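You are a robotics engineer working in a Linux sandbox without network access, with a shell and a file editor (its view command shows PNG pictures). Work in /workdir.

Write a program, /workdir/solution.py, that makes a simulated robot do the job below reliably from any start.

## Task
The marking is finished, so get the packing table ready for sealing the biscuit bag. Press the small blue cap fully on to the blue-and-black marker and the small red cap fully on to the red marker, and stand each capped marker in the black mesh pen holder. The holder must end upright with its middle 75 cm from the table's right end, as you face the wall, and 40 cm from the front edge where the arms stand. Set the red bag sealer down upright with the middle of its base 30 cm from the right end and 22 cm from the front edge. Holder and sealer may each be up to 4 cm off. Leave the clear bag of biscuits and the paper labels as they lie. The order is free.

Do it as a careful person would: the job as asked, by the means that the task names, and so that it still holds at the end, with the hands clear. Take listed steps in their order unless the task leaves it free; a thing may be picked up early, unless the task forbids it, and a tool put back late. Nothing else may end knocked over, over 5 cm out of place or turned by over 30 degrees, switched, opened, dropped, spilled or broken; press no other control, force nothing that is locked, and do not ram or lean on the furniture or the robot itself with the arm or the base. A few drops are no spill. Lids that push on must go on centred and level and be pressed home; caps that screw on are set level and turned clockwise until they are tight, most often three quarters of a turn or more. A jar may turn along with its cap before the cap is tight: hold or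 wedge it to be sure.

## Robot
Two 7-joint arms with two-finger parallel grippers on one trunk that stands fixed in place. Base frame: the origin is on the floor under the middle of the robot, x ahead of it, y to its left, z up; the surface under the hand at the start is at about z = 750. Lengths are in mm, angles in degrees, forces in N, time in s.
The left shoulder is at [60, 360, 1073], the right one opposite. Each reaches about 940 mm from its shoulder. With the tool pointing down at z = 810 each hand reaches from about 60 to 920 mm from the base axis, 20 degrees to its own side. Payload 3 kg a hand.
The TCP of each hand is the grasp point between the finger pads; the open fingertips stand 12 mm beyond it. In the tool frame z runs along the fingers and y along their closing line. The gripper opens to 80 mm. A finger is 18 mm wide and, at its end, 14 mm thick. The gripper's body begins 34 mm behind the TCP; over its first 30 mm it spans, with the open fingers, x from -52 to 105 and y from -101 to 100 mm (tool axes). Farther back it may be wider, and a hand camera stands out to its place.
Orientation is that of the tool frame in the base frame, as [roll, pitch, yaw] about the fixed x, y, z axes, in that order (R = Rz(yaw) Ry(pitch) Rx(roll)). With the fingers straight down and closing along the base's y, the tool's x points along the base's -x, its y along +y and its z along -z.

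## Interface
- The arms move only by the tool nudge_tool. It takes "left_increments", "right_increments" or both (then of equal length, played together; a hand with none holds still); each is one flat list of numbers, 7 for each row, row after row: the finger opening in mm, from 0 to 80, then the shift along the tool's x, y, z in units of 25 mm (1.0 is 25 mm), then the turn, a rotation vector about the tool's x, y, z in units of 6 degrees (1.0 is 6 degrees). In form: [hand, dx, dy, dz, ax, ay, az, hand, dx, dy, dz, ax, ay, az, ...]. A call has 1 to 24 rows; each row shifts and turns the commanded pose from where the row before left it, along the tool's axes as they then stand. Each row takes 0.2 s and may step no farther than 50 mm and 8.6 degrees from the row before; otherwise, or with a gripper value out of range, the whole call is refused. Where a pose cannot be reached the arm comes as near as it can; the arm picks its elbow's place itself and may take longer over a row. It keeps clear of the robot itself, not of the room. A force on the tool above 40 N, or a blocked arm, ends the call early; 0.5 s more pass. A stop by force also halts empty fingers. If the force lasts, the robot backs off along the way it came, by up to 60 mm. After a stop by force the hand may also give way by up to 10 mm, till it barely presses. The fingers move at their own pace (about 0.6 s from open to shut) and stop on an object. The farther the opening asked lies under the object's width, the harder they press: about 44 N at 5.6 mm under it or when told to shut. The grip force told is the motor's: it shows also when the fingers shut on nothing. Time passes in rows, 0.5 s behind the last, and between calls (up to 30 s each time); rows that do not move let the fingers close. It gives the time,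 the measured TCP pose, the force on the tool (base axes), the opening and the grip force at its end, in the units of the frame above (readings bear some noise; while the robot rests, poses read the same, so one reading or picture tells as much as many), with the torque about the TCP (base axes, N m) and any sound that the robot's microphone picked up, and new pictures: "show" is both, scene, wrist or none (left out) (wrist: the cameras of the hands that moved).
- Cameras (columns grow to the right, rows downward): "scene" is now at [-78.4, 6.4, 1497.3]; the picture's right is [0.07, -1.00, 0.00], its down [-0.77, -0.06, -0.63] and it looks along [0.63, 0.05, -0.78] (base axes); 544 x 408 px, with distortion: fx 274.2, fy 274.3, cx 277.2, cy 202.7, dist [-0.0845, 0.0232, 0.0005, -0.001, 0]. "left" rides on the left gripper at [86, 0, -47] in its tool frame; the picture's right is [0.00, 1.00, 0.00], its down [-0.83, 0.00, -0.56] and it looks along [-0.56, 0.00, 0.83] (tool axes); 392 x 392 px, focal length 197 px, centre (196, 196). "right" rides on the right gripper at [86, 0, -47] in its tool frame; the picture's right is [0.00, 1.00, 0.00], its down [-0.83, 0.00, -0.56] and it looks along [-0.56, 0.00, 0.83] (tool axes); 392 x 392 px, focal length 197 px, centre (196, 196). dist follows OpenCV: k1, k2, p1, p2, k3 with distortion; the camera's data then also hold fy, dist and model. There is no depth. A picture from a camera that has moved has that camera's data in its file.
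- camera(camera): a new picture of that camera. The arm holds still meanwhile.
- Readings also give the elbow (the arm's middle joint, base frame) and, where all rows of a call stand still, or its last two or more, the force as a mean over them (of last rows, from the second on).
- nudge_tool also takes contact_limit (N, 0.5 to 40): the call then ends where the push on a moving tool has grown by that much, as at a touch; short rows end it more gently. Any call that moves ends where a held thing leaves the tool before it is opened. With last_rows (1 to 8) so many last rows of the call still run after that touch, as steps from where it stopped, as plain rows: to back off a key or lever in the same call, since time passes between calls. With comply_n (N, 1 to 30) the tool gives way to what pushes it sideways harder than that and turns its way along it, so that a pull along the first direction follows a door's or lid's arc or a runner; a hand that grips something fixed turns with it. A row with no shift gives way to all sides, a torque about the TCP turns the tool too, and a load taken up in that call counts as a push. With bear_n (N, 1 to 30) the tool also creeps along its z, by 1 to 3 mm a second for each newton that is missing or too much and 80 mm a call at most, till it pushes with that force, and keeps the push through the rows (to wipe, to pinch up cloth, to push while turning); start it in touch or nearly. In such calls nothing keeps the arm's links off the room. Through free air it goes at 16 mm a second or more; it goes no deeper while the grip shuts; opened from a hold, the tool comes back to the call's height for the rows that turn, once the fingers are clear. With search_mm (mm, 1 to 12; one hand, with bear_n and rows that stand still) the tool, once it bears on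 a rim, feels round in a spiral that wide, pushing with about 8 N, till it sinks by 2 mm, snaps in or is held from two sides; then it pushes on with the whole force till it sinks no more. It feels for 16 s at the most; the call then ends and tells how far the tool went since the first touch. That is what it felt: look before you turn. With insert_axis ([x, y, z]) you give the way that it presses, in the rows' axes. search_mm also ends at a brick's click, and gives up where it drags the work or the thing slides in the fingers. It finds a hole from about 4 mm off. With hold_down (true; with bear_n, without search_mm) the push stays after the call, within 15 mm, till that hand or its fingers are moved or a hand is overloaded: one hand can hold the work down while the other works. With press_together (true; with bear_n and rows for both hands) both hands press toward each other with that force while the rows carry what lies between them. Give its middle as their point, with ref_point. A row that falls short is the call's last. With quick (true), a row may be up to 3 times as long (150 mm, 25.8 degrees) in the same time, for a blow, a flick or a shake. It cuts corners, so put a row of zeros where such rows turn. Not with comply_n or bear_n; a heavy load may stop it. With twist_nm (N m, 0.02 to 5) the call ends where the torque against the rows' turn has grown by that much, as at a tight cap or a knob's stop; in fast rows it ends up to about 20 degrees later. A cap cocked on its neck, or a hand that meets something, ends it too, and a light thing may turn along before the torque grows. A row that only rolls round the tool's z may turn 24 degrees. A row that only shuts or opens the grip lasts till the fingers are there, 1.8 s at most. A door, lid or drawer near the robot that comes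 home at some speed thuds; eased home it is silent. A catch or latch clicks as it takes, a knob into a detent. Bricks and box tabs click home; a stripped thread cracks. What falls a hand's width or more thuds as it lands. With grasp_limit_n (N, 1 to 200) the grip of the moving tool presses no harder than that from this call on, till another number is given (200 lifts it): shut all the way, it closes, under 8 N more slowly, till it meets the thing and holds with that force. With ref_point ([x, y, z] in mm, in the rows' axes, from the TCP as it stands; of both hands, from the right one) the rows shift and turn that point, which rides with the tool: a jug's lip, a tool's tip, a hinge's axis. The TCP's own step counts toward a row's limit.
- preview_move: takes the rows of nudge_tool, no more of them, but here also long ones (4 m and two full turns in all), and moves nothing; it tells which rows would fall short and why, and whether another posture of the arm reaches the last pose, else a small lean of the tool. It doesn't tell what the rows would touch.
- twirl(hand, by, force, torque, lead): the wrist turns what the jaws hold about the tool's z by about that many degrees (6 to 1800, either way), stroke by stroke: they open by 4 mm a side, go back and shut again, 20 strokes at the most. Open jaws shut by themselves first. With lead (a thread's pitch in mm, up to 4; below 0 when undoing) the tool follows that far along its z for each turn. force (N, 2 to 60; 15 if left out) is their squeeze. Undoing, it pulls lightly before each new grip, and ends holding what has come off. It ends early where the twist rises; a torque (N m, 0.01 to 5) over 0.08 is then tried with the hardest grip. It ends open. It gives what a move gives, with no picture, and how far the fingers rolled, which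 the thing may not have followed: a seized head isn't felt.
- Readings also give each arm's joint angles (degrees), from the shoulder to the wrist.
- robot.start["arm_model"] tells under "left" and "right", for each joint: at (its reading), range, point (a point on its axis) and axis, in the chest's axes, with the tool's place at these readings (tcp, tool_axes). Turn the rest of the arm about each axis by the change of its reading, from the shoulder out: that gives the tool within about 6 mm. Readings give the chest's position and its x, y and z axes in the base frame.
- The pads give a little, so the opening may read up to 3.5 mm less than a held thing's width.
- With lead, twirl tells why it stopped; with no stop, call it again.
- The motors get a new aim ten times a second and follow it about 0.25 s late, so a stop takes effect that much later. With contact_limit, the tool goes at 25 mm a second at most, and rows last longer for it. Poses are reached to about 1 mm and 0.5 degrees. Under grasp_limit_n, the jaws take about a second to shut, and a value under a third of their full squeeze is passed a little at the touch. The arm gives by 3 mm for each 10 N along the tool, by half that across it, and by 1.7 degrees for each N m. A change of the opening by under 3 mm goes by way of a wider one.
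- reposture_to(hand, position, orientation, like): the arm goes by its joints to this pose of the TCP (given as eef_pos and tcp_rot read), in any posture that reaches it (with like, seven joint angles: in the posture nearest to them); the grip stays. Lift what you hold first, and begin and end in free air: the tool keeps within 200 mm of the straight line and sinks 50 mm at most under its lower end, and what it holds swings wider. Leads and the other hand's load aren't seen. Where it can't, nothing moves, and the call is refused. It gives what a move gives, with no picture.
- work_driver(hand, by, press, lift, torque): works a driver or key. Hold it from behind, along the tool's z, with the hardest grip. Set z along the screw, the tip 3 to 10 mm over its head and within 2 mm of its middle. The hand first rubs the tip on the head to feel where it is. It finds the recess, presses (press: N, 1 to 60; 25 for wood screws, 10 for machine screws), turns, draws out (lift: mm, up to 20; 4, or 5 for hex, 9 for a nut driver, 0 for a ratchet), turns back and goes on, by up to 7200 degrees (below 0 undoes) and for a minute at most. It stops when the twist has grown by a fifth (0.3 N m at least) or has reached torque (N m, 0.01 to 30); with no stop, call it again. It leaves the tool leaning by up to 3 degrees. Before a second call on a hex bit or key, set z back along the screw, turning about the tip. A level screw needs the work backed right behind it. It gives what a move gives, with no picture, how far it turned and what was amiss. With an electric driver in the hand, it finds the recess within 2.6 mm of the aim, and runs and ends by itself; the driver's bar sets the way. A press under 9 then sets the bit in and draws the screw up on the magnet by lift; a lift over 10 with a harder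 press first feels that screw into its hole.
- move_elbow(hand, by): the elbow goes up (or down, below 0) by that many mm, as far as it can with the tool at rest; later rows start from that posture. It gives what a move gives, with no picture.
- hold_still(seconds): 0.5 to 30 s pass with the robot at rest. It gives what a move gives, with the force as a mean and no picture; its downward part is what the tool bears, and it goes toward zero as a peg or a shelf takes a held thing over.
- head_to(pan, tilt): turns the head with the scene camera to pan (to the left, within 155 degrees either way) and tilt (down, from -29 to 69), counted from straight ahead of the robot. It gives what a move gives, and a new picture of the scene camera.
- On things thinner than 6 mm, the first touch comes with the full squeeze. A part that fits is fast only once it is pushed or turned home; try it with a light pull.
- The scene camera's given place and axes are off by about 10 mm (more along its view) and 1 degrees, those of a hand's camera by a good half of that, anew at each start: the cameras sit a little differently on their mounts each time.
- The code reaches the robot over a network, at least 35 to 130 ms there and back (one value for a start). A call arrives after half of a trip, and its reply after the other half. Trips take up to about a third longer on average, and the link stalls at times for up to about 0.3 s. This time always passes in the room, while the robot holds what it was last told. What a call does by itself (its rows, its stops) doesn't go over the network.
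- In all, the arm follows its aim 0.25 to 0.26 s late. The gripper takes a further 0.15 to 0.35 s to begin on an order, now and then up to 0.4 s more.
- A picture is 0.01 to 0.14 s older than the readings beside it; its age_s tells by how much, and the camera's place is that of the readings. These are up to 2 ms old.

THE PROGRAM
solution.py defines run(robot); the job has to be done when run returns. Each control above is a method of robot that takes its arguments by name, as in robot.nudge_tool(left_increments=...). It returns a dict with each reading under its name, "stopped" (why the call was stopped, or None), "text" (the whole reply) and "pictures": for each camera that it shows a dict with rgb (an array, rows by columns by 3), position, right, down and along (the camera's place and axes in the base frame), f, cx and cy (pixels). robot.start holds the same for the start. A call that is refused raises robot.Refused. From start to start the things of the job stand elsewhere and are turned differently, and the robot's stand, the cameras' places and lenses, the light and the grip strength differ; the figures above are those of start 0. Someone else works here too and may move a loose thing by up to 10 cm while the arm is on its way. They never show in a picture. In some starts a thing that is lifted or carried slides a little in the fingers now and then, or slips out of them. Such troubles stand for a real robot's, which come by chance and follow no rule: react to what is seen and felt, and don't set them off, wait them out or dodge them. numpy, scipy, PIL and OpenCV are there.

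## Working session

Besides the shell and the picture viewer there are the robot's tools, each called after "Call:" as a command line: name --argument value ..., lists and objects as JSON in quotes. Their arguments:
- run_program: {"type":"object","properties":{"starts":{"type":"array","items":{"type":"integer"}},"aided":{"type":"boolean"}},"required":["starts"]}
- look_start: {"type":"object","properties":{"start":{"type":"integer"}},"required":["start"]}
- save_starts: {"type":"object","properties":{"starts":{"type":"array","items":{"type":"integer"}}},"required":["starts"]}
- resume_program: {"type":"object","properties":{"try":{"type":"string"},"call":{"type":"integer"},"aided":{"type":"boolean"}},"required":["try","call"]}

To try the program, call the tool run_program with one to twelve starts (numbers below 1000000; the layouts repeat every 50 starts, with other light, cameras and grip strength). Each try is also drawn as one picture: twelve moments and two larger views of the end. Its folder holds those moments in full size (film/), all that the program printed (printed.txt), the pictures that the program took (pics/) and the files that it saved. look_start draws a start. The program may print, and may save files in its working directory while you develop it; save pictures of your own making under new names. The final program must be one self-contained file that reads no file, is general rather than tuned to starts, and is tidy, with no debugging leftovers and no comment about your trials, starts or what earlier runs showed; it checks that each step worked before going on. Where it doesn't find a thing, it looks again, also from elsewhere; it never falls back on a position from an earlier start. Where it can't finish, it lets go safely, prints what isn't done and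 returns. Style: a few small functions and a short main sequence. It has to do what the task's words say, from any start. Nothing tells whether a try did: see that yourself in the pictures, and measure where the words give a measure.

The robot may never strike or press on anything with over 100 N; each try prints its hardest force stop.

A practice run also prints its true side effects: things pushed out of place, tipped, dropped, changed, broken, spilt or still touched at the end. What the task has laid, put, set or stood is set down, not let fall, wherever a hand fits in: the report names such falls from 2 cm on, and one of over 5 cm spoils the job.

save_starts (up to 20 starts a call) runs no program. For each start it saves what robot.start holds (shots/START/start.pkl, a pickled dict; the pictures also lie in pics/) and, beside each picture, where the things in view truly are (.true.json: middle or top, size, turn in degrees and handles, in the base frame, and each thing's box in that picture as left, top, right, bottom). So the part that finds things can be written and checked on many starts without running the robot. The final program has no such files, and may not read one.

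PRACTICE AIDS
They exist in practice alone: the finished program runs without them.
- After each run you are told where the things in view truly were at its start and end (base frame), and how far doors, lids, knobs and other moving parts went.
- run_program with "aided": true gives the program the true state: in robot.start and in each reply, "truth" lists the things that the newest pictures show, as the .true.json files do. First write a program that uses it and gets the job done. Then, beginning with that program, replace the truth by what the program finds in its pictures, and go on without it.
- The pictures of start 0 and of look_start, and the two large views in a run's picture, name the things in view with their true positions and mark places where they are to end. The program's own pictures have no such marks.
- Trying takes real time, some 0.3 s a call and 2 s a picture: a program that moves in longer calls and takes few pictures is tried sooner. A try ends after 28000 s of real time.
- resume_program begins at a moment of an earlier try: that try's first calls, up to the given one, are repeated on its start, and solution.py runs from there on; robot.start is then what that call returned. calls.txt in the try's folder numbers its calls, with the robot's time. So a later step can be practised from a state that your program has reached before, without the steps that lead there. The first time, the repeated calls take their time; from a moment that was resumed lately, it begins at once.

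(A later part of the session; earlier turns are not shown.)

Call:
run_program --starts '[312732,798410,784203,298565,103379,429701,47483,595972,672366,39639]'

```text
start 312732: the program ran to its end; ended at 275 s after 152 calls; force stops 0; side effects: none; picture: runs/036_start312732/film.png
truly, at the start (base frame, mm): mesh pen holder middle [649.0, 287.0, 796.0], turned -151.0 degrees; packing table top [640.0, 50.0, 750.0], turned -90.0 degrees; blue marker pen middle [355.0, 130.0, 755.0], turned -90.0 degrees; red marker pen middle [485.0, -200.0, 755.0], turned -90.0 degrees; bag sealer middle [630.0, -314.0, 789.0], turned 174.0 degrees; sealer arm middle [700.0, -321.0, 919.0], turned to 0.1 degrees (shut 0.0, open 70.0); sealer timer dial middle [503.0, -302.0, 780.0], turned to 77.1 degrees (shut 0.0, open 270.0); red marker cap middle [520.0, -150.0, 763.0], turned -90.0 degrees; blue marker cap middle [550.0, 150.0, 763.0], turned -90.0 degrees; sticky label middle [520.0, 237.0, 752.0], turned -59.0 degrees; chocolate tart middle [510.0, -32.0, 766.0], turned -33.0 degrees; pillow biscuit middle [494.0, -56.0, 755.0], turned -102.0 degrees; pillow biscuit middle [519.0, -39.0, 755.0], turned -11.0 degrees; pillow biscuit middle [534.0, -20.0, 755.0], turned -60.0 degrees; pillow biscuit middle [499.0, -36.0, 755.0], turned -68.0 degrees; biscuit bag middle [557.0, 1.0, 755.0]
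truly, at the end (base frame, mm): mesh pen holder middle [700.0, 130.0, 796.0], turned -150.0 degrees; packing table top [640.0, 50.0, 750.0], turned -90.0 degrees; blue marker pen middle [710.0, 168.0, 818.0], turned 155.0 degrees; red marker pen middle [662.0, 139.0, 818.0], turned -43.0 degrees; bag sealer middle [523.0, -321.0, 789.0], turned 174.0 degrees; sealer arm middle [593.0, -328.0, 920.0], turned to 0.0 degrees (shut 0.0, open 70.0); red marker cap middle [648.0, 144.0, 872.0], turned -96.0 degrees; blue marker cap middle [714.0, 181.0, 873.0], turned -82.0 degrees; sticky label middle [520.0, 237.0, 752.0], turned -59.0 degrees; sealer timer dial middle [396.0, -308.0, 780.0], turned to 77.1 degrees (shut 0.0, open 270.0); pillow biscuit middle [490.0, 16.0, 767.0], turned 23.0 degrees; pillow biscuit middle [459.0, 21.0, 755.0], turned -69.0 degrees; chocolate tart middle [504.0, 18.0, 756.0], turned -72.0 degrees; pillow biscuit middle [477.0, 15.0, 755.0], turned 16.0 degrees; pillow biscuit middle [484.0, -6.0, 765.0], turned 32.0 degrees; chocolate tart middle [510.0, -32.0, 766.0], turned -33.0 degrees
truly, parts that move: sealer arm turns from 0 (shut) to 70 (open) degrees: 0.1 at the start, -0 to 0.2 on the way, 0 at the end; sealer timer dial turns from 0 (shut) to 270 (open) degrees: 77.1 at the start, 77.1 to 77.1 on the way, 77.1 at the end; sealer switch pin slides from 0 (shut) to 5 (open) mm: -0 at the start, -0 to -0 on the way, -0 at the end
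The table is ready.

start 798410: the program ran to its end; ended at 269 s after 137 calls; force stops 0; side effects: none; picture: runs/036_start798410/film.png
truly, at the start (base frame, mm): mesh pen holder middle [615.0, 324.0, 796.0], turned -117.0 degrees; packing table top [640.0, 50.0, 750.0], turned -90.0 degrees; blue marker pen middle [355.0, 130.0, 755.0], turned -90.0 degrees; red marker pen middle [485.0, -200.0, 755.0], turned -90.0 degrees; bag sealer middle [687.0, -262.0, 789.0], turned -68.0 degrees; sealer arm middle [661.0, -197.0, 920.0], turned to 0.1 degrees (shut 0.0, open 70.0); red marker cap middle [520.0, -150.0, 763.0], turned -90.0 degrees; chocolate tart middle [510.0, -32.0, 766.0], turned -33.0 degrees; pillow biscuit middle [494.0, -56.0, 755.0], turned -102.0 degrees; pillow biscuit middle [499.0, -36.0, 755.0], turned -68.0 degrees; sticky label middle [520.0, 237.0, 752.0], turned -59.0 degrees; pillow biscuit middle [534.0, -20.0, 755.0], turned -60.0 degrees; blue marker cap middle [550.0, 150.0, 763.0], turned -90.0 degrees; pillow biscuit middle [484.0, -6.0, 765.0], turned 32.0 degrees; pillow biscuit middle [484.0, -17.0, 755.0], turned -3.0 degrees; pillow biscuit middle [504.0, -10.0, 755.0], turned 20.0 degrees
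truly, at the end (base frame, mm): mesh pen holder middle [697.0, 129.0, 796.0], turned -117.0 degrees; packing table top [640.0, 50.0, 750.0], turned -90.0 degrees; blue marker pen middle [684.0, 166.0, 818.0], turned 150.0 degrees; red marker pen middle [659.0, 117.0, 818.0], turned -32.0 degrees; bag sealer middle [516.0, -322.0, 789.0], turned -68.0 degrees; sealer arm middle [490.0, -256.0, 920.0], turned to -0.0 degrees (shut 0.0, open 70.0); blue marker cap middle [681.0, 180.0, 872.0], turned -80.0 degrees; sticky label middle [520.0, 237.0, 752.0], turned -59.0 degrees; sealer timer dial middle [563.0, -441.0, 780.0], turned to 77.1 degrees (shut 0.0, open 270.0); pillow biscuit middle [490.0, 16.0, 767.0], turned 23.0 degrees; pillow biscuit middle [459.0, 21.0, 755.0], turned -69.0 degrees; chocolate tart middle [504.0, 18.0, 756.0], turned -72.0 degrees; pillow biscuit middle [477.0, 15.0, 755.0], turned 16.0 degrees; pillow biscuit middle [484.0, -6.0, 765.0], turned 32.0 degrees; chocolate tart middle [510.0, -32.0, 766.0], turned -33.0 degrees; pillow biscuit middle [494.0, -56.0, 755.0], turned -102.0 degrees
truly, parts that move: sealer arm turns from 0 (shut) to 70 (open) degrees: 0.1 at the start, -0 to 0.1 on the way, -0 at the end; sealer timer dial turns from 0 (shut) to 270 (open) degrees: 77.1 at the start, 77.1 to 77.1 on the way, 77.1 at the end
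The table is ready.

start 784203: the program ran to its end; ended at 267 s after 141 calls; force stops 0; side effects: none; picture: runs/036_start784203/film.png
truly, at the start (base frame, mm): mesh pen holder middle [699.0, 282.0, 796.0], turned 34.0 degrees; packing table top [690.0, 50.0, 750.0], turned -90.0 degrees; blue marker pen middle [405.0, 130.0, 755.0], turned -90.0 degrees; red marker pen middle [535.0, -200.0, 755.0], turned -90.0 degrees; bag sealer middle [720.0, -243.0, 789.0], turned -120.0 degrees; sealer arm middle [755.0, -182.0, 919.0], turned to 0.1 degrees (shut 0.0, open 70.0); red marker cap middle [570.0, -150.0, 763.0], turned -90.0 degrees; sticky label middle [570.0, 237.0, 752.0], turned -59.0 degrees; backing paper middle [570.0, 237.0, 750.0], turned -59.0 degrees; chocolate tart middle [560.0, -32.0, 766.0], turned -33.0 degrees; pillow biscuit middle [544.0, -56.0, 755.0], turned -102.0 degrees; sealer timer dial middle [656.0, -354.0, 780.0], turned to 77.1 degrees (shut 0.0, open 270.0); blue marker cap middle [600.0, 150.0, 763.0], turned -90.0 degrees; pillow biscuit middle [549.0, -36.0, 755.0], turned -68.0 degrees; pillow biscuit middle [564.0, -23.0, 755.0], turned 17.0 degrees; pillow biscuit middle [584.0, -20.0, 755.0], turned -60.0 degrees
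truly, at the end (base frame, mm): mesh pen holder middle [751.0, 132.0, 796.0], turned 35.0 degrees; packing table top [690.0, 50.0, 750.0], turned -90.0 degrees; blue marker pen middle [713.0, 139.0, 818.0], turned 143.0 degrees; red marker pen middle [757.0, 172.0, 818.0], turned -13.0 degrees; bag sealer middle [566.0, -326.0, 789.0], turned -120.0 degrees; sealer arm middle [602.0, -266.0, 919.0], turned to 0.3 degrees (shut 0.0, open 70.0); blue marker cap middle [697.0, 143.0, 871.0], turned -108.0 degrees; sticky label middle [570.0, 237.0, 752.0], turned -59.0 degrees; red marker cap middle [761.0, 184.0, 873.0], turned -61.0 degrees; sealer timer dial middle [502.0, -436.0, 780.0], turned to 77.1 degrees (shut 0.0, open 270.0); pillow biscuit middle [544.0, -56.0, 755.0], turned -102.0 degrees; chocolate tart middle [560.0, -32.0, 766.0], turned -33.0 degrees; pillow biscuit middle [540.0, 16.0, 767.0], turned 23.0 degrees; pillow biscuit middle [509.0, 21.0, 755.0], turned -69.0 degrees; pillow biscuit middle [527.0, 15.0, 755.0], turned 16.0 degrees; chocolate tart middle [554.0, 18.0, 756.0], turned -72.0 degrees
truly, parts that move: sealer arm turns from 0 (shut) to 70 (open) degrees: 0.1 at the start, -0 to 0.3 on the way, 0.3 at the end; sealer timer dial turns from 0 (shut) to 270 (open) degrees: 77.1 at the start, 77.1 to 77.1 on the way, 77.1 at the end; sealer switch pin slides from 0 (shut) to 5 (open) mm: -0 at the start, -0 to -0 on the way, -0 at the end
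The table is ready.

start 298565: the program ran to its end; ended at 264 s after 138 calls; force stops 0; side effects: none; picture: runs/036_start298565/film.png
truly, at the start (base frame, mm): mesh pen holder middle [701.0, 300.0, 796.0], turned -13.0 degrees; packing table top [690.0, 100.0, 750.0], turned -90.0 degrees; blue marker pen middle [405.0, 180.0, 755.0], turned -90.0 degrees; red marker pen middle [535.0, -150.0, 755.0], turned -90.0 degrees; bag sealer middle [728.0, -182.0, 789.0], turned 95.0 degrees; sealer arm middle [735.0, -252.0, 919.0], turned to 0.1 degrees (shut 0.0, open 70.0); sticky label middle [570.0, 287.0, 752.0], turned -59.0 degrees; blue marker cap middle [600.0, 200.0, 763.0], turned -90.0 degrees; red marker cap middle [570.0, -100.0, 763.0], turned -90.0 degrees; pillow biscuit middle [540.0, 66.0, 767.0], turned 23.0 degrees; sealer timer dial middle [716.0, -55.0, 780.0], turned to 77.1 degrees (shut 0.0, open 270.0); chocolate tart middle [554.0, 68.0, 756.0], turned -72.0 degrees; pillow biscuit middle [509.0, 71.0, 755.0], turned -69.0 degrees; pillow biscuit middle [527.0, 65.0, 755.0], turned 16.0 degrees; pillow biscuit middle [534.0, 44.0, 765.0], turned 32.0 degrees; pillow biscuit middle [532.0, 50.0, 755.0], turned 27.0 degrees
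truly, at the end (base frame, mm): mesh pen holder middle [753.0, 182.0, 796.0], turned -13.0 degrees; packing table top [690.0, 100.0, 750.0], turned -90.0 degrees; blue marker pen middle [719.0, 162.0, 818.0], turned 148.0 degrees; red marker pen middle [732.0, 216.0, 818.0], turned 3.0 degrees; bag sealer middle [569.0, -266.0, 789.0], turned 95.0 degrees; sealer arm middle [576.0, -336.0, 920.0], turned to -0.0 degrees (shut 0.0, open 70.0); red marker cap middle [725.0, 228.0, 872.0], turned -49.0 degrees; blue marker cap middle [707.0, 155.0, 872.0], turned -95.0 degrees; sticky label middle [570.0, 287.0, 752.0], turned -59.0 degrees; sealer timer dial middle [558.0, -138.0, 780.0], turned to 77.1 degrees (shut 0.0, open 270.0); pillow biscuit middle [540.0, 66.0, 767.0], turned 23.0 degrees; pillow biscuit middle [509.0, 71.0, 755.0], turned -69.0 degrees; pillow biscuit middle [527.0, 65.0, 755.0], turned 16.0 degrees; chocolate tart middle [554.0, 68.0, 756.0], turned -72.0 degrees; pillow biscuit middle [534.0, 44.0, 765.0], turned 32.0 degrees; pillow biscuit middle [554.0, 40.0, 755.0], turned 20.0 degrees
truly, parts that move: sealer arm turns from 0 (shut) to 70 (open) degrees: 0.1 at the start, -0 to 0.1 on the way, -0 at the end; sealer timer dial turns from 0 (shut) to 270 (open) degrees: 77.1 at the start, 77.1 to 77.1 on the way, 77.1 at the end; sealer switch pin slides from 0 (shut) to 5 (open) mm: -0 at the start, -0 to -0 on the way, -0 at the end
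The table is ready.

start 103379: the program ran to its end; ended at 266 s after 139 calls; force stops 0; side effects: none; picture: runs/036_start103379/film.png
truly, at the start (base frame, mm): mesh pen holder middle [704.0, 276.0, 796.0], turned 8.0 degrees; packing table top [740.0, 50.0, 750.0], turned -90.0 degrees; blue marker pen middle [455.0, 130.0, 755.0], turned -90.0 degrees; red marker pen middle [585.0, -200.0, 755.0], turned -90.0 degrees; bag sealer middle [735.0, -214.0, 789.0], turned -108.0 degrees; sealer arm middle [756.0, -147.0, 919.0], turned to 0.1 degrees (shut 0.0, open 70.0); sticky label middle [620.0, 237.0, 752.0], turned -59.0 degrees; backing paper middle [620.0, 237.0, 750.0], turned -59.0 degrees; blue marker cap middle [650.0, 150.0, 763.0], turned -90.0 degrees; red marker cap middle [620.0, -150.0, 763.0], turned -90.0 degrees; pillow biscuit middle [590.0, 16.0, 767.0], turned 23.0 degrees; sealer timer dial middle [696.0, -336.0, 780.0], turned to 77.1 degrees (shut 0.0, open 270.0); pillow biscuit middle [559.0, 20.0, 755.0], turned -69.0 degrees; chocolate tart middle [604.0, 18.0, 756.0], turned -72.0 degrees; pillow biscuit middle [577.0, 15.0, 755.0], turned 16.0 degrees; pillow biscuit middle [584.0, -6.0, 765.0], turned 32.0 degrees
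truly, at the end (base frame, mm): mesh pen holder middle [798.0, 134.0, 796.0], turned 8.0 degrees; packing table top [740.0, 50.0, 750.0], turned -90.0 degrees; blue marker pen middle [767.0, 157.0, 818.0], turned -176.0 degrees; red marker pen middle [775.0, 103.0, 818.0], turned -9.0 degrees; bag sealer middle [620.0, -309.0, 789.0], turned -108.0 degrees; sealer arm middle [641.0, -242.0, 920.0], turned to -0.0 degrees (shut 0.0, open 70.0); sticky label middle [620.0, 237.0, 752.0], turned -59.0 degrees; blue marker cap middle [755.0, 167.0, 872.0], turned -76.0 degrees; sealer timer dial middle [581.0, -431.0, 780.0], turned to 77.1 degrees (shut 0.0, open 270.0); red marker cap middle [765.0, 91.0, 872.0], turned -58.0 degrees; pillow biscuit middle [594.0, -56.0, 755.0], turned -102.0 degrees; chocolate tart middle [610.0, -32.0, 766.0], turned -33.0 degrees; pillow biscuit middle [559.0, 20.0, 755.0], turned -69.0 degrees; pillow biscuit middle [590.0, 16.0, 767.0], turned 23.0 degrees
truly, parts that move: sealer arm turns from 0 (shut) to 70 (open) degrees: 0.1 at the start, 0 to 0.9 on the way, -0 at the end; sealer timer dial turns from 0 (shut) to 270 (open) degrees: 77.1 at the start, 77.1 to 77.1 on the way, 77.1 at the end; sealer switch pin slides from 0 (shut) to 5 (open) mm: -0 at the start, -0 to -0 on the way, -0 at the end
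The table is ready.

start 429701: the program ran to its end; ended at 313 s after 167 calls; force stops 0; side effects: none; picture: runs/036_start429701/film.png
truly, at the start (base frame, mm): mesh pen holder middle [660.0, 275.0, 796.0], turned -50.0 degrees; packing table top [690.0, 50.0, 750.0], turned -90.0 degrees; blue marker pen middle [405.0, 130.0, 755.0], turned -90.0 degrees; red marker pen middle [535.0, -200.0, 755.0], turned -90.0 degrees; bag sealer middle [739.0, -351.0, 789.0], turned -82.0 degrees; sealer arm middle [729.0, -282.0, 919.0], turned to 0.1 degrees (shut 0.0, open 70.0); sticky label middle [570.0, 237.0, 752.0], turned -59.0 degrees; blue marker cap middle [600.0, 150.0, 763.0], turned -90.0 degrees; red marker cap middle [570.0, -150.0, 763.0], turned -90.0 degrees; chocolate tart middle [560.0, -32.0, 766.0], turned -33.0 degrees; pillow biscuit middle [544.0, -56.0, 755.0], turned -102.0 degrees; pillow biscuit middle [569.0, -39.0, 755.0], turned -11.0 degrees; pillow biscuit middle [540.0, 16.0, 767.0], turned 23.0 degrees; pillow biscuit middle [584.0, -20.0, 755.0], turned -60.0 degrees; pillow biscuit middle [549.0, -36.0, 755.0], turned -68.0 degrees; pillow biscuit middle [509.0, 21.0, 755.0], turned -69.0 degrees
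truly, at the end (base frame, mm): mesh pen holder middle [750.0, 126.0, 796.0], turned -50.0 degrees; packing table top [690.0, 50.0, 750.0], turned -90.0 degrees; blue marker pen middle [711.0, 129.0, 818.0], turned 163.0 degrees; red marker pen middle [752.0, 164.0, 818.0], turned -7.0 degrees; bag sealer middle [573.0, -337.0, 789.0], turned -82.0 degrees; sealer arm middle [563.0, -268.0, 920.0], turned to -0.0 degrees (shut 0.0, open 70.0); sticky label middle [570.0, 237.0, 752.0], turned -59.0 degrees; red marker cap middle [754.0, 179.0, 872.0], turned -54.0 degrees; sealer timer dial middle [592.0, -464.0, 780.0], turned to 77.1 degrees (shut 0.0, open 270.0); pillow biscuit middle [544.0, -56.0, 755.0], turned -102.0 degrees; chocolate tart middle [560.0, -32.0, 766.0], turned -33.0 degrees; pillow biscuit middle [540.0, 16.0, 767.0], turned 23.0 degrees; pillow biscuit middle [509.0, 21.0, 755.0], turned -69.0 degrees; pillow biscuit middle [527.0, 15.0, 755.0], turned 16.0 degrees; chocolate tart middle [554.0, 18.0, 756.0], turned -72.0 degrees
truly, parts that move: sealer arm turns from 0 (shut) to 70 (open) degrees: 0.1 at the start, -0 to 2.2 on the way, -0 at the end; sealer timer dial turns from 0 (shut) to 270 (open) degrees: 77.1 at the start, 77.1 to 77.1 on the way, 77.1 at the end
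The table is ready.

start 47483: the program ran to its end; ended at 256 s after 139 calls; force stops 0; side effects: none; picture: runs/036_start47483/film.png
truly, at the start (base frame, mm): mesh pen holder middle [704.0, 272.0, 796.0], turned -56.0 degrees; packing table top [690.0, 100.0, 750.0], turned -90.0 degrees; blue marker pen middle [405.0, 180.0, 755.0], turned -90.0 degrees; red marker pen middle [535.0, -150.0, 755.0], turned -90.0 degrees; bag sealer middle [702.0, -270.0, 789.0], turned -146.0 degrees; sealer arm middle [760.0, -230.0, 919.0], turned to 0.1 degrees (shut 0.0, open 70.0); blue marker cap middle [600.0, 200.0, 763.0], turned -90.0 degrees; sticky label middle [570.0, 287.0, 752.0], turned -59.0 degrees; backing paper middle [570.0, 287.0, 750.0], turned -59.0 degrees; red marker cap middle [570.0, -100.0, 763.0], turned -90.0 degrees; sealer timer dial middle [596.0, -342.0, 780.0], turned to 77.1 degrees (shut 0.0, open 270.0); pillow biscuit middle [540.0, 66.0, 767.0], turned 23.0 degrees; chocolate tart middle [554.0, 68.0, 756.0], turned -72.0 degrees; pillow biscuit middle [587.0, 54.0, 755.0], turned -52.0 degrees; biscuit bag middle [607.0, 51.0, 755.0]; pillow biscuit middle [527.0, 65.0, 755.0], turned 16.0 degrees
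truly, at the end (base frame, mm): mesh pen holder middle [748.0, 186.0, 796.0], turned -55.0 degrees; packing table top [690.0, 100.0, 750.0], turned -90.0 degrees; blue marker pen middle [754.0, 225.0, 818.0], turned 167.0 degrees; red marker pen middle [710.0, 194.0, 818.0], turned -37.0 degrees; bag sealer middle [563.0, -266.0, 789.0], turned -146.0 degrees; sealer arm middle [620.0, -227.0, 919.0], turned to 0.3 degrees (shut 0.0, open 70.0); red marker cap middle [694.0, 195.0, 872.0], turned -90.0 degrees; sticky label middle [570.0, 287.0, 752.0], turned -59.0 degrees; blue marker cap middle [757.0, 239.0, 872.0], turned -77.0 degrees; sealer timer dial middle [457.0, -338.0, 780.0], turned to 77.1 degrees (shut 0.0, open 270.0); pillow biscuit middle [540.0, 66.0, 767.0], turned 23.0 degrees; pillow biscuit middle [509.0, 71.0, 755.0], turned -69.0 degrees; pillow biscuit middle [527.0, 65.0, 755.0], turned 16.0 degrees; chocolate tart middle [554.0, 68.0, 756.0], turned -72.0 degrees; pillow biscuit middle [534.0, 44.0, 765.0], turned 32.0 degrees; pillow biscuit middle [532.0, 50.0, 755.0], turned 27.0 degrees
truly, parts that move: sealer arm turns from 0 (shut) to 70 (open) degrees: 0.1 at the start, -0 to 0.8 on the way, 0.3 at the end; sealer timer dial turns from 0 (shut) to 270 (open) degrees: 77.1 at the start, 77.1 to 77.1 on the way, 77.1 at the end
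The table is ready.

start 595972: the program ran to its end; ended at 261 s after 134 calls; force stops 0; side effects: none; picture: runs/036_start595972/film.png
truly, at the start (base frame, mm): mesh pen holder middle [680.0, 300.0, 796.0], turned 39.0 degrees; packing table top [690.0, 50.0, 750.0], turned -90.0 degrees; blue marker pen middle [405.0, 130.0, 755.0], turned -90.0 degrees; red marker pen middle [535.0, -200.0, 755.0], turned -90.0 degrees; bag sealer middle [776.0, -225.0, 789.0], turned -45.0 degrees; sealer arm middle [726.0, -175.0, 920.0], turned to 0.1 degrees (shut 0.0, open 70.0); red marker cap middle [570.0, -150.0, 763.0], turned -90.0 degrees; pillow biscuit middle [544.0, -56.0, 755.0], turned -102.0 degrees; chocolate tart middle [560.0, -32.0, 766.0], turned -33.0 degrees; sticky label middle [570.0, 237.0, 752.0], turned -59.0 degrees; pillow biscuit middle [549.0, -36.0, 755.0], turned -68.0 degrees; pillow biscuit middle [534.0, -6.0, 765.0], turned 32.0 degrees; pillow biscuit middle [584.0, -20.0, 755.0], turned -60.0 degrees; pillow biscuit middle [534.0, -17.0, 755.0], turned -3.0 degrees; pillow biscuit middle [554.0, -10.0, 755.0], turned 20.0 degrees; pillow biscuit middle [572.0, -5.0, 755.0], turned -2.0 degrees
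truly, at the end (base frame, mm): mesh pen holder middle [753.0, 130.0, 796.0], turned 39.0 degrees; packing table top [690.0, 50.0, 750.0], turned -90.0 degrees; blue marker pen middle [715.0, 133.0, 818.0], turned 147.0 degrees; red marker pen middle [758.0, 169.0, 818.0], turned -8.0 degrees; bag sealer middle [582.0, -326.0, 789.0], turned -45.0 degrees; sealer arm middle [533.0, -276.0, 919.0], turned to 0.2 degrees (shut 0.0, open 70.0); blue marker cap middle [699.0, 136.0, 871.0], turned -104.0 degrees; sticky label middle [570.0, 237.0, 752.0], turned -59.0 degrees; red marker cap middle [757.0, 183.0, 872.0], turned -55.0 degrees; pillow biscuit middle [544.0, -56.0, 755.0], turned -102.0 degrees; chocolate tart middle [560.0, -32.0, 766.0], turned -33.0 degrees; pillow biscuit middle [540.0, 16.0, 767.0], turned 23.0 degrees; pillow biscuit middle [509.0, 21.0, 755.0], turned -69.0 degrees; pillow biscuit middle [527.0, 15.0, 755.0], turned 16.0 degrees; chocolate tart middle [554.0, 18.0, 756.0], turned -72.0 degrees; pillow biscuit middle [584.0, -20.0, 755.0], turned -60.0 degrees
truly, parts that move: sealer arm turns from 0 (shut) to 70 (open) degrees: 0.1 at the start, -0 to 0.2 on the way, 0.2 at the end; sealer timer dial turns from 0 (shut) to 270 (open) degrees: 77.1 at the start, 77.1 to 77.1 on the way, 77.1 at the end
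The table is ready.

start 672366: the program ran to its end; ended at 338 s after 169 calls; force stops 0; side effects: none; picture: runs/036_start672366/film.png
truly, at the start (base frame, mm): mesh pen holder middle [676.0, 265.0, 796.0], turned 175.0 degrees; packing table top [690.0, 50.0, 750.0], turned -90.0 degrees; blue marker pen middle [404.0, 128.0, 755.0], turned -87.0 degrees; red marker pen middle [535.0, -200.0, 755.0], turned -90.0 degrees; bag sealer middle [808.0, -167.0, 789.0], turned 6.0 degrees; sealer arm middle [738.0, -175.0, 919.0], turned to 0.1 degrees (shut 0.0, open 70.0); red marker cap middle [570.0, -150.0, 763.0], turned -90.0 degrees; pillow biscuit middle [544.0, -56.0, 755.0], turned -102.0 degrees; chocolate tart middle [560.0, -32.0, 766.0], turned -32.0 degrees; sticky label middle [570.0, 237.0, 752.0], turned -59.0 degrees; blue marker cap middle [600.0, 150.0, 763.0], turned -90.0 degrees; pillow biscuit middle [549.0, -36.0, 755.0], turned -67.0 degrees; pillow biscuit middle [534.0, -6.0, 765.0], turned 32.0 degrees; pillow biscuit middle [534.0, -17.0, 755.0], turned -3.0 degrees; pillow biscuit middle [554.0, -10.0, 755.0], turned 20.0 degrees; pillow biscuit middle [532.0, 0.0, 755.0], turned 27.0 degrees
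truly, at the end (base frame, mm): mesh pen holder middle [748.0, 134.0, 796.0], turned 175.0 degrees; packing table top [690.0, 50.0, 750.0], turned -90.0 degrees; blue marker pen middle [722.0, 164.0, 818.0], turned -93.0 degrees; red marker pen middle [718.0, 109.0, 818.0], turned -25.0 degrees; bag sealer middle [573.0, -316.0, 789.0], turned 7.0 degrees; sealer arm middle [503.0, -324.0, 920.0], turned to -0.0 degrees (shut 0.0, open 70.0); blue marker cap middle [713.0, 175.0, 872.0], turned -90.0 degrees; sticky label middle [570.0, 237.0, 752.0], turned -59.0 degrees; red marker cap middle [707.0, 99.0, 872.0], turned -72.0 degrees; pillow biscuit middle [540.0, 16.0, 767.0], turned 21.0 degrees; pillow biscuit middle [544.0, -56.0, 755.0], turned -102.0 degrees; chocolate tart middle [560.0, -33.0, 766.0], turned -34.0 degrees; pillow biscuit middle [509.0, 21.0, 755.0], turned -70.0 degrees; pillow biscuit middle [527.0, 15.0, 755.0], turned 15.0 degrees; chocolate tart middle [554.0, 18.0, 756.0], turned -73.0 degrees
truly, parts that move: sealer arm turns from 0 (shut) to 70 (open) degrees: 0.1 at the start, -0 to 0.1 on the way, -0 at the end; sealer timer dial turns from 0 (shut) to 270 (open) degrees: 77.1 at the start, 77.1 to 77.1 on the way, 77.1 at the end
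The table is ready.

start 39639: the program ran to its end; ended at 305 s after 166 calls; force stops 0; side effects: none; picture: runs/036_start39639/film.png
truly, at the start (base frame, mm): mesh pen holder middle [736.0, 164.0, 796.0], turned -92.0 degrees; packing table top [740.0, 0.0, 750.0], turned -90.0 degrees; blue marker pen middle [455.0, 80.0, 755.0], turned -90.0 degrees; red marker pen middle [585.0, -250.0, 755.0], turned -90.0 degrees; bag sealer middle [755.0, -343.0, 789.0], turned -106.0 degrees; sealer arm middle [774.0, -275.0, 919.0], turned to 0.1 degrees (shut 0.0, open 70.0); red marker cap middle [620.0, -200.0, 763.0], turned -90.0 degrees; sealer timer dial middle [720.0, -466.0, 780.0], turned to 77.1 degrees (shut 0.0, open 270.0); sticky label middle [619.0, 187.0, 752.0], turned -59.0 degrees; blue marker cap middle [650.0, 100.0, 763.0], turned -90.0 degrees; pillow biscuit middle [594.0, -106.0, 755.0], turned -102.0 degrees; chocolate tart middle [610.0, -82.0, 766.0], turned -33.0 degrees; pillow biscuit middle [599.0, -86.0, 755.0], turned -68.0 degrees; pillow biscuit middle [634.0, -70.0, 755.0], turned -60.0 degrees; pillow biscuit middle [584.0, -56.0, 765.0], turned 32.0 degrees; pillow biscuit middle [584.0, -67.0, 755.0], turned -3.0 degrees
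truly, at the end (base frame, mm): mesh pen holder middle [799.0, 80.0, 796.0], turned -91.0 degrees; packing table top [740.0, 0.0, 750.0], turned -90.0 degrees; blue marker pen middle [772.0, 108.0, 818.0], turned 168.0 degrees; red marker pen middle [770.0, 53.0, 818.0], turned -18.0 degrees; bag sealer middle [616.0, -379.0, 789.0], turned -107.0 degrees; sealer arm middle [636.0, -311.0, 920.0], turned to 0.0 degrees (shut 0.0, open 70.0); sticky label middle [619.0, 187.0, 752.0], turned -59.0 degrees; blue marker cap middle [762.0, 119.0, 872.0], turned -85.0 degrees; chocolate tart middle [610.0, -82.0, 766.0], turned -33.0 degrees; pillow biscuit middle [594.0, -106.0, 755.0], turned -102.0 degrees; pillow biscuit middle [584.0, -56.0, 765.0], turned 32.0 degrees; pillow biscuit middle [634.0, -70.0, 755.0], turned -60.0 degrees; red marker cap middle [760.0, 43.0, 873.0], turned -69.0 degrees; pillow biscuit middle [584.0, -67.0, 755.0], turned -3.0 degrees; pillow biscuit middle [604.0, -60.0, 755.0], turned 20.0 degrees; pillow biscuit middle [622.0, -55.0, 755.0], turned -2.0 degrees
truly, parts that move: sealer arm turns from 0 (shut) to 70 (open) degrees: 0.1 at the start, -0 to 0.4 on the way, 0 at the end; sealer timer dial turns from 0 (shut) to 270 (open) degrees: 77.1 at the start, 77.1 to 77.1 on the way, 77.1 at the end; sealer switch pin slides from 0 (shut) to 5 (open) mm: -0 at the start, -0 to -0 on the way, -0 at the end
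The table is ready.
```

```bash
cd /workdir; cp solution.py tmp/solution_clean_036.py
```

```text
(no output)
```

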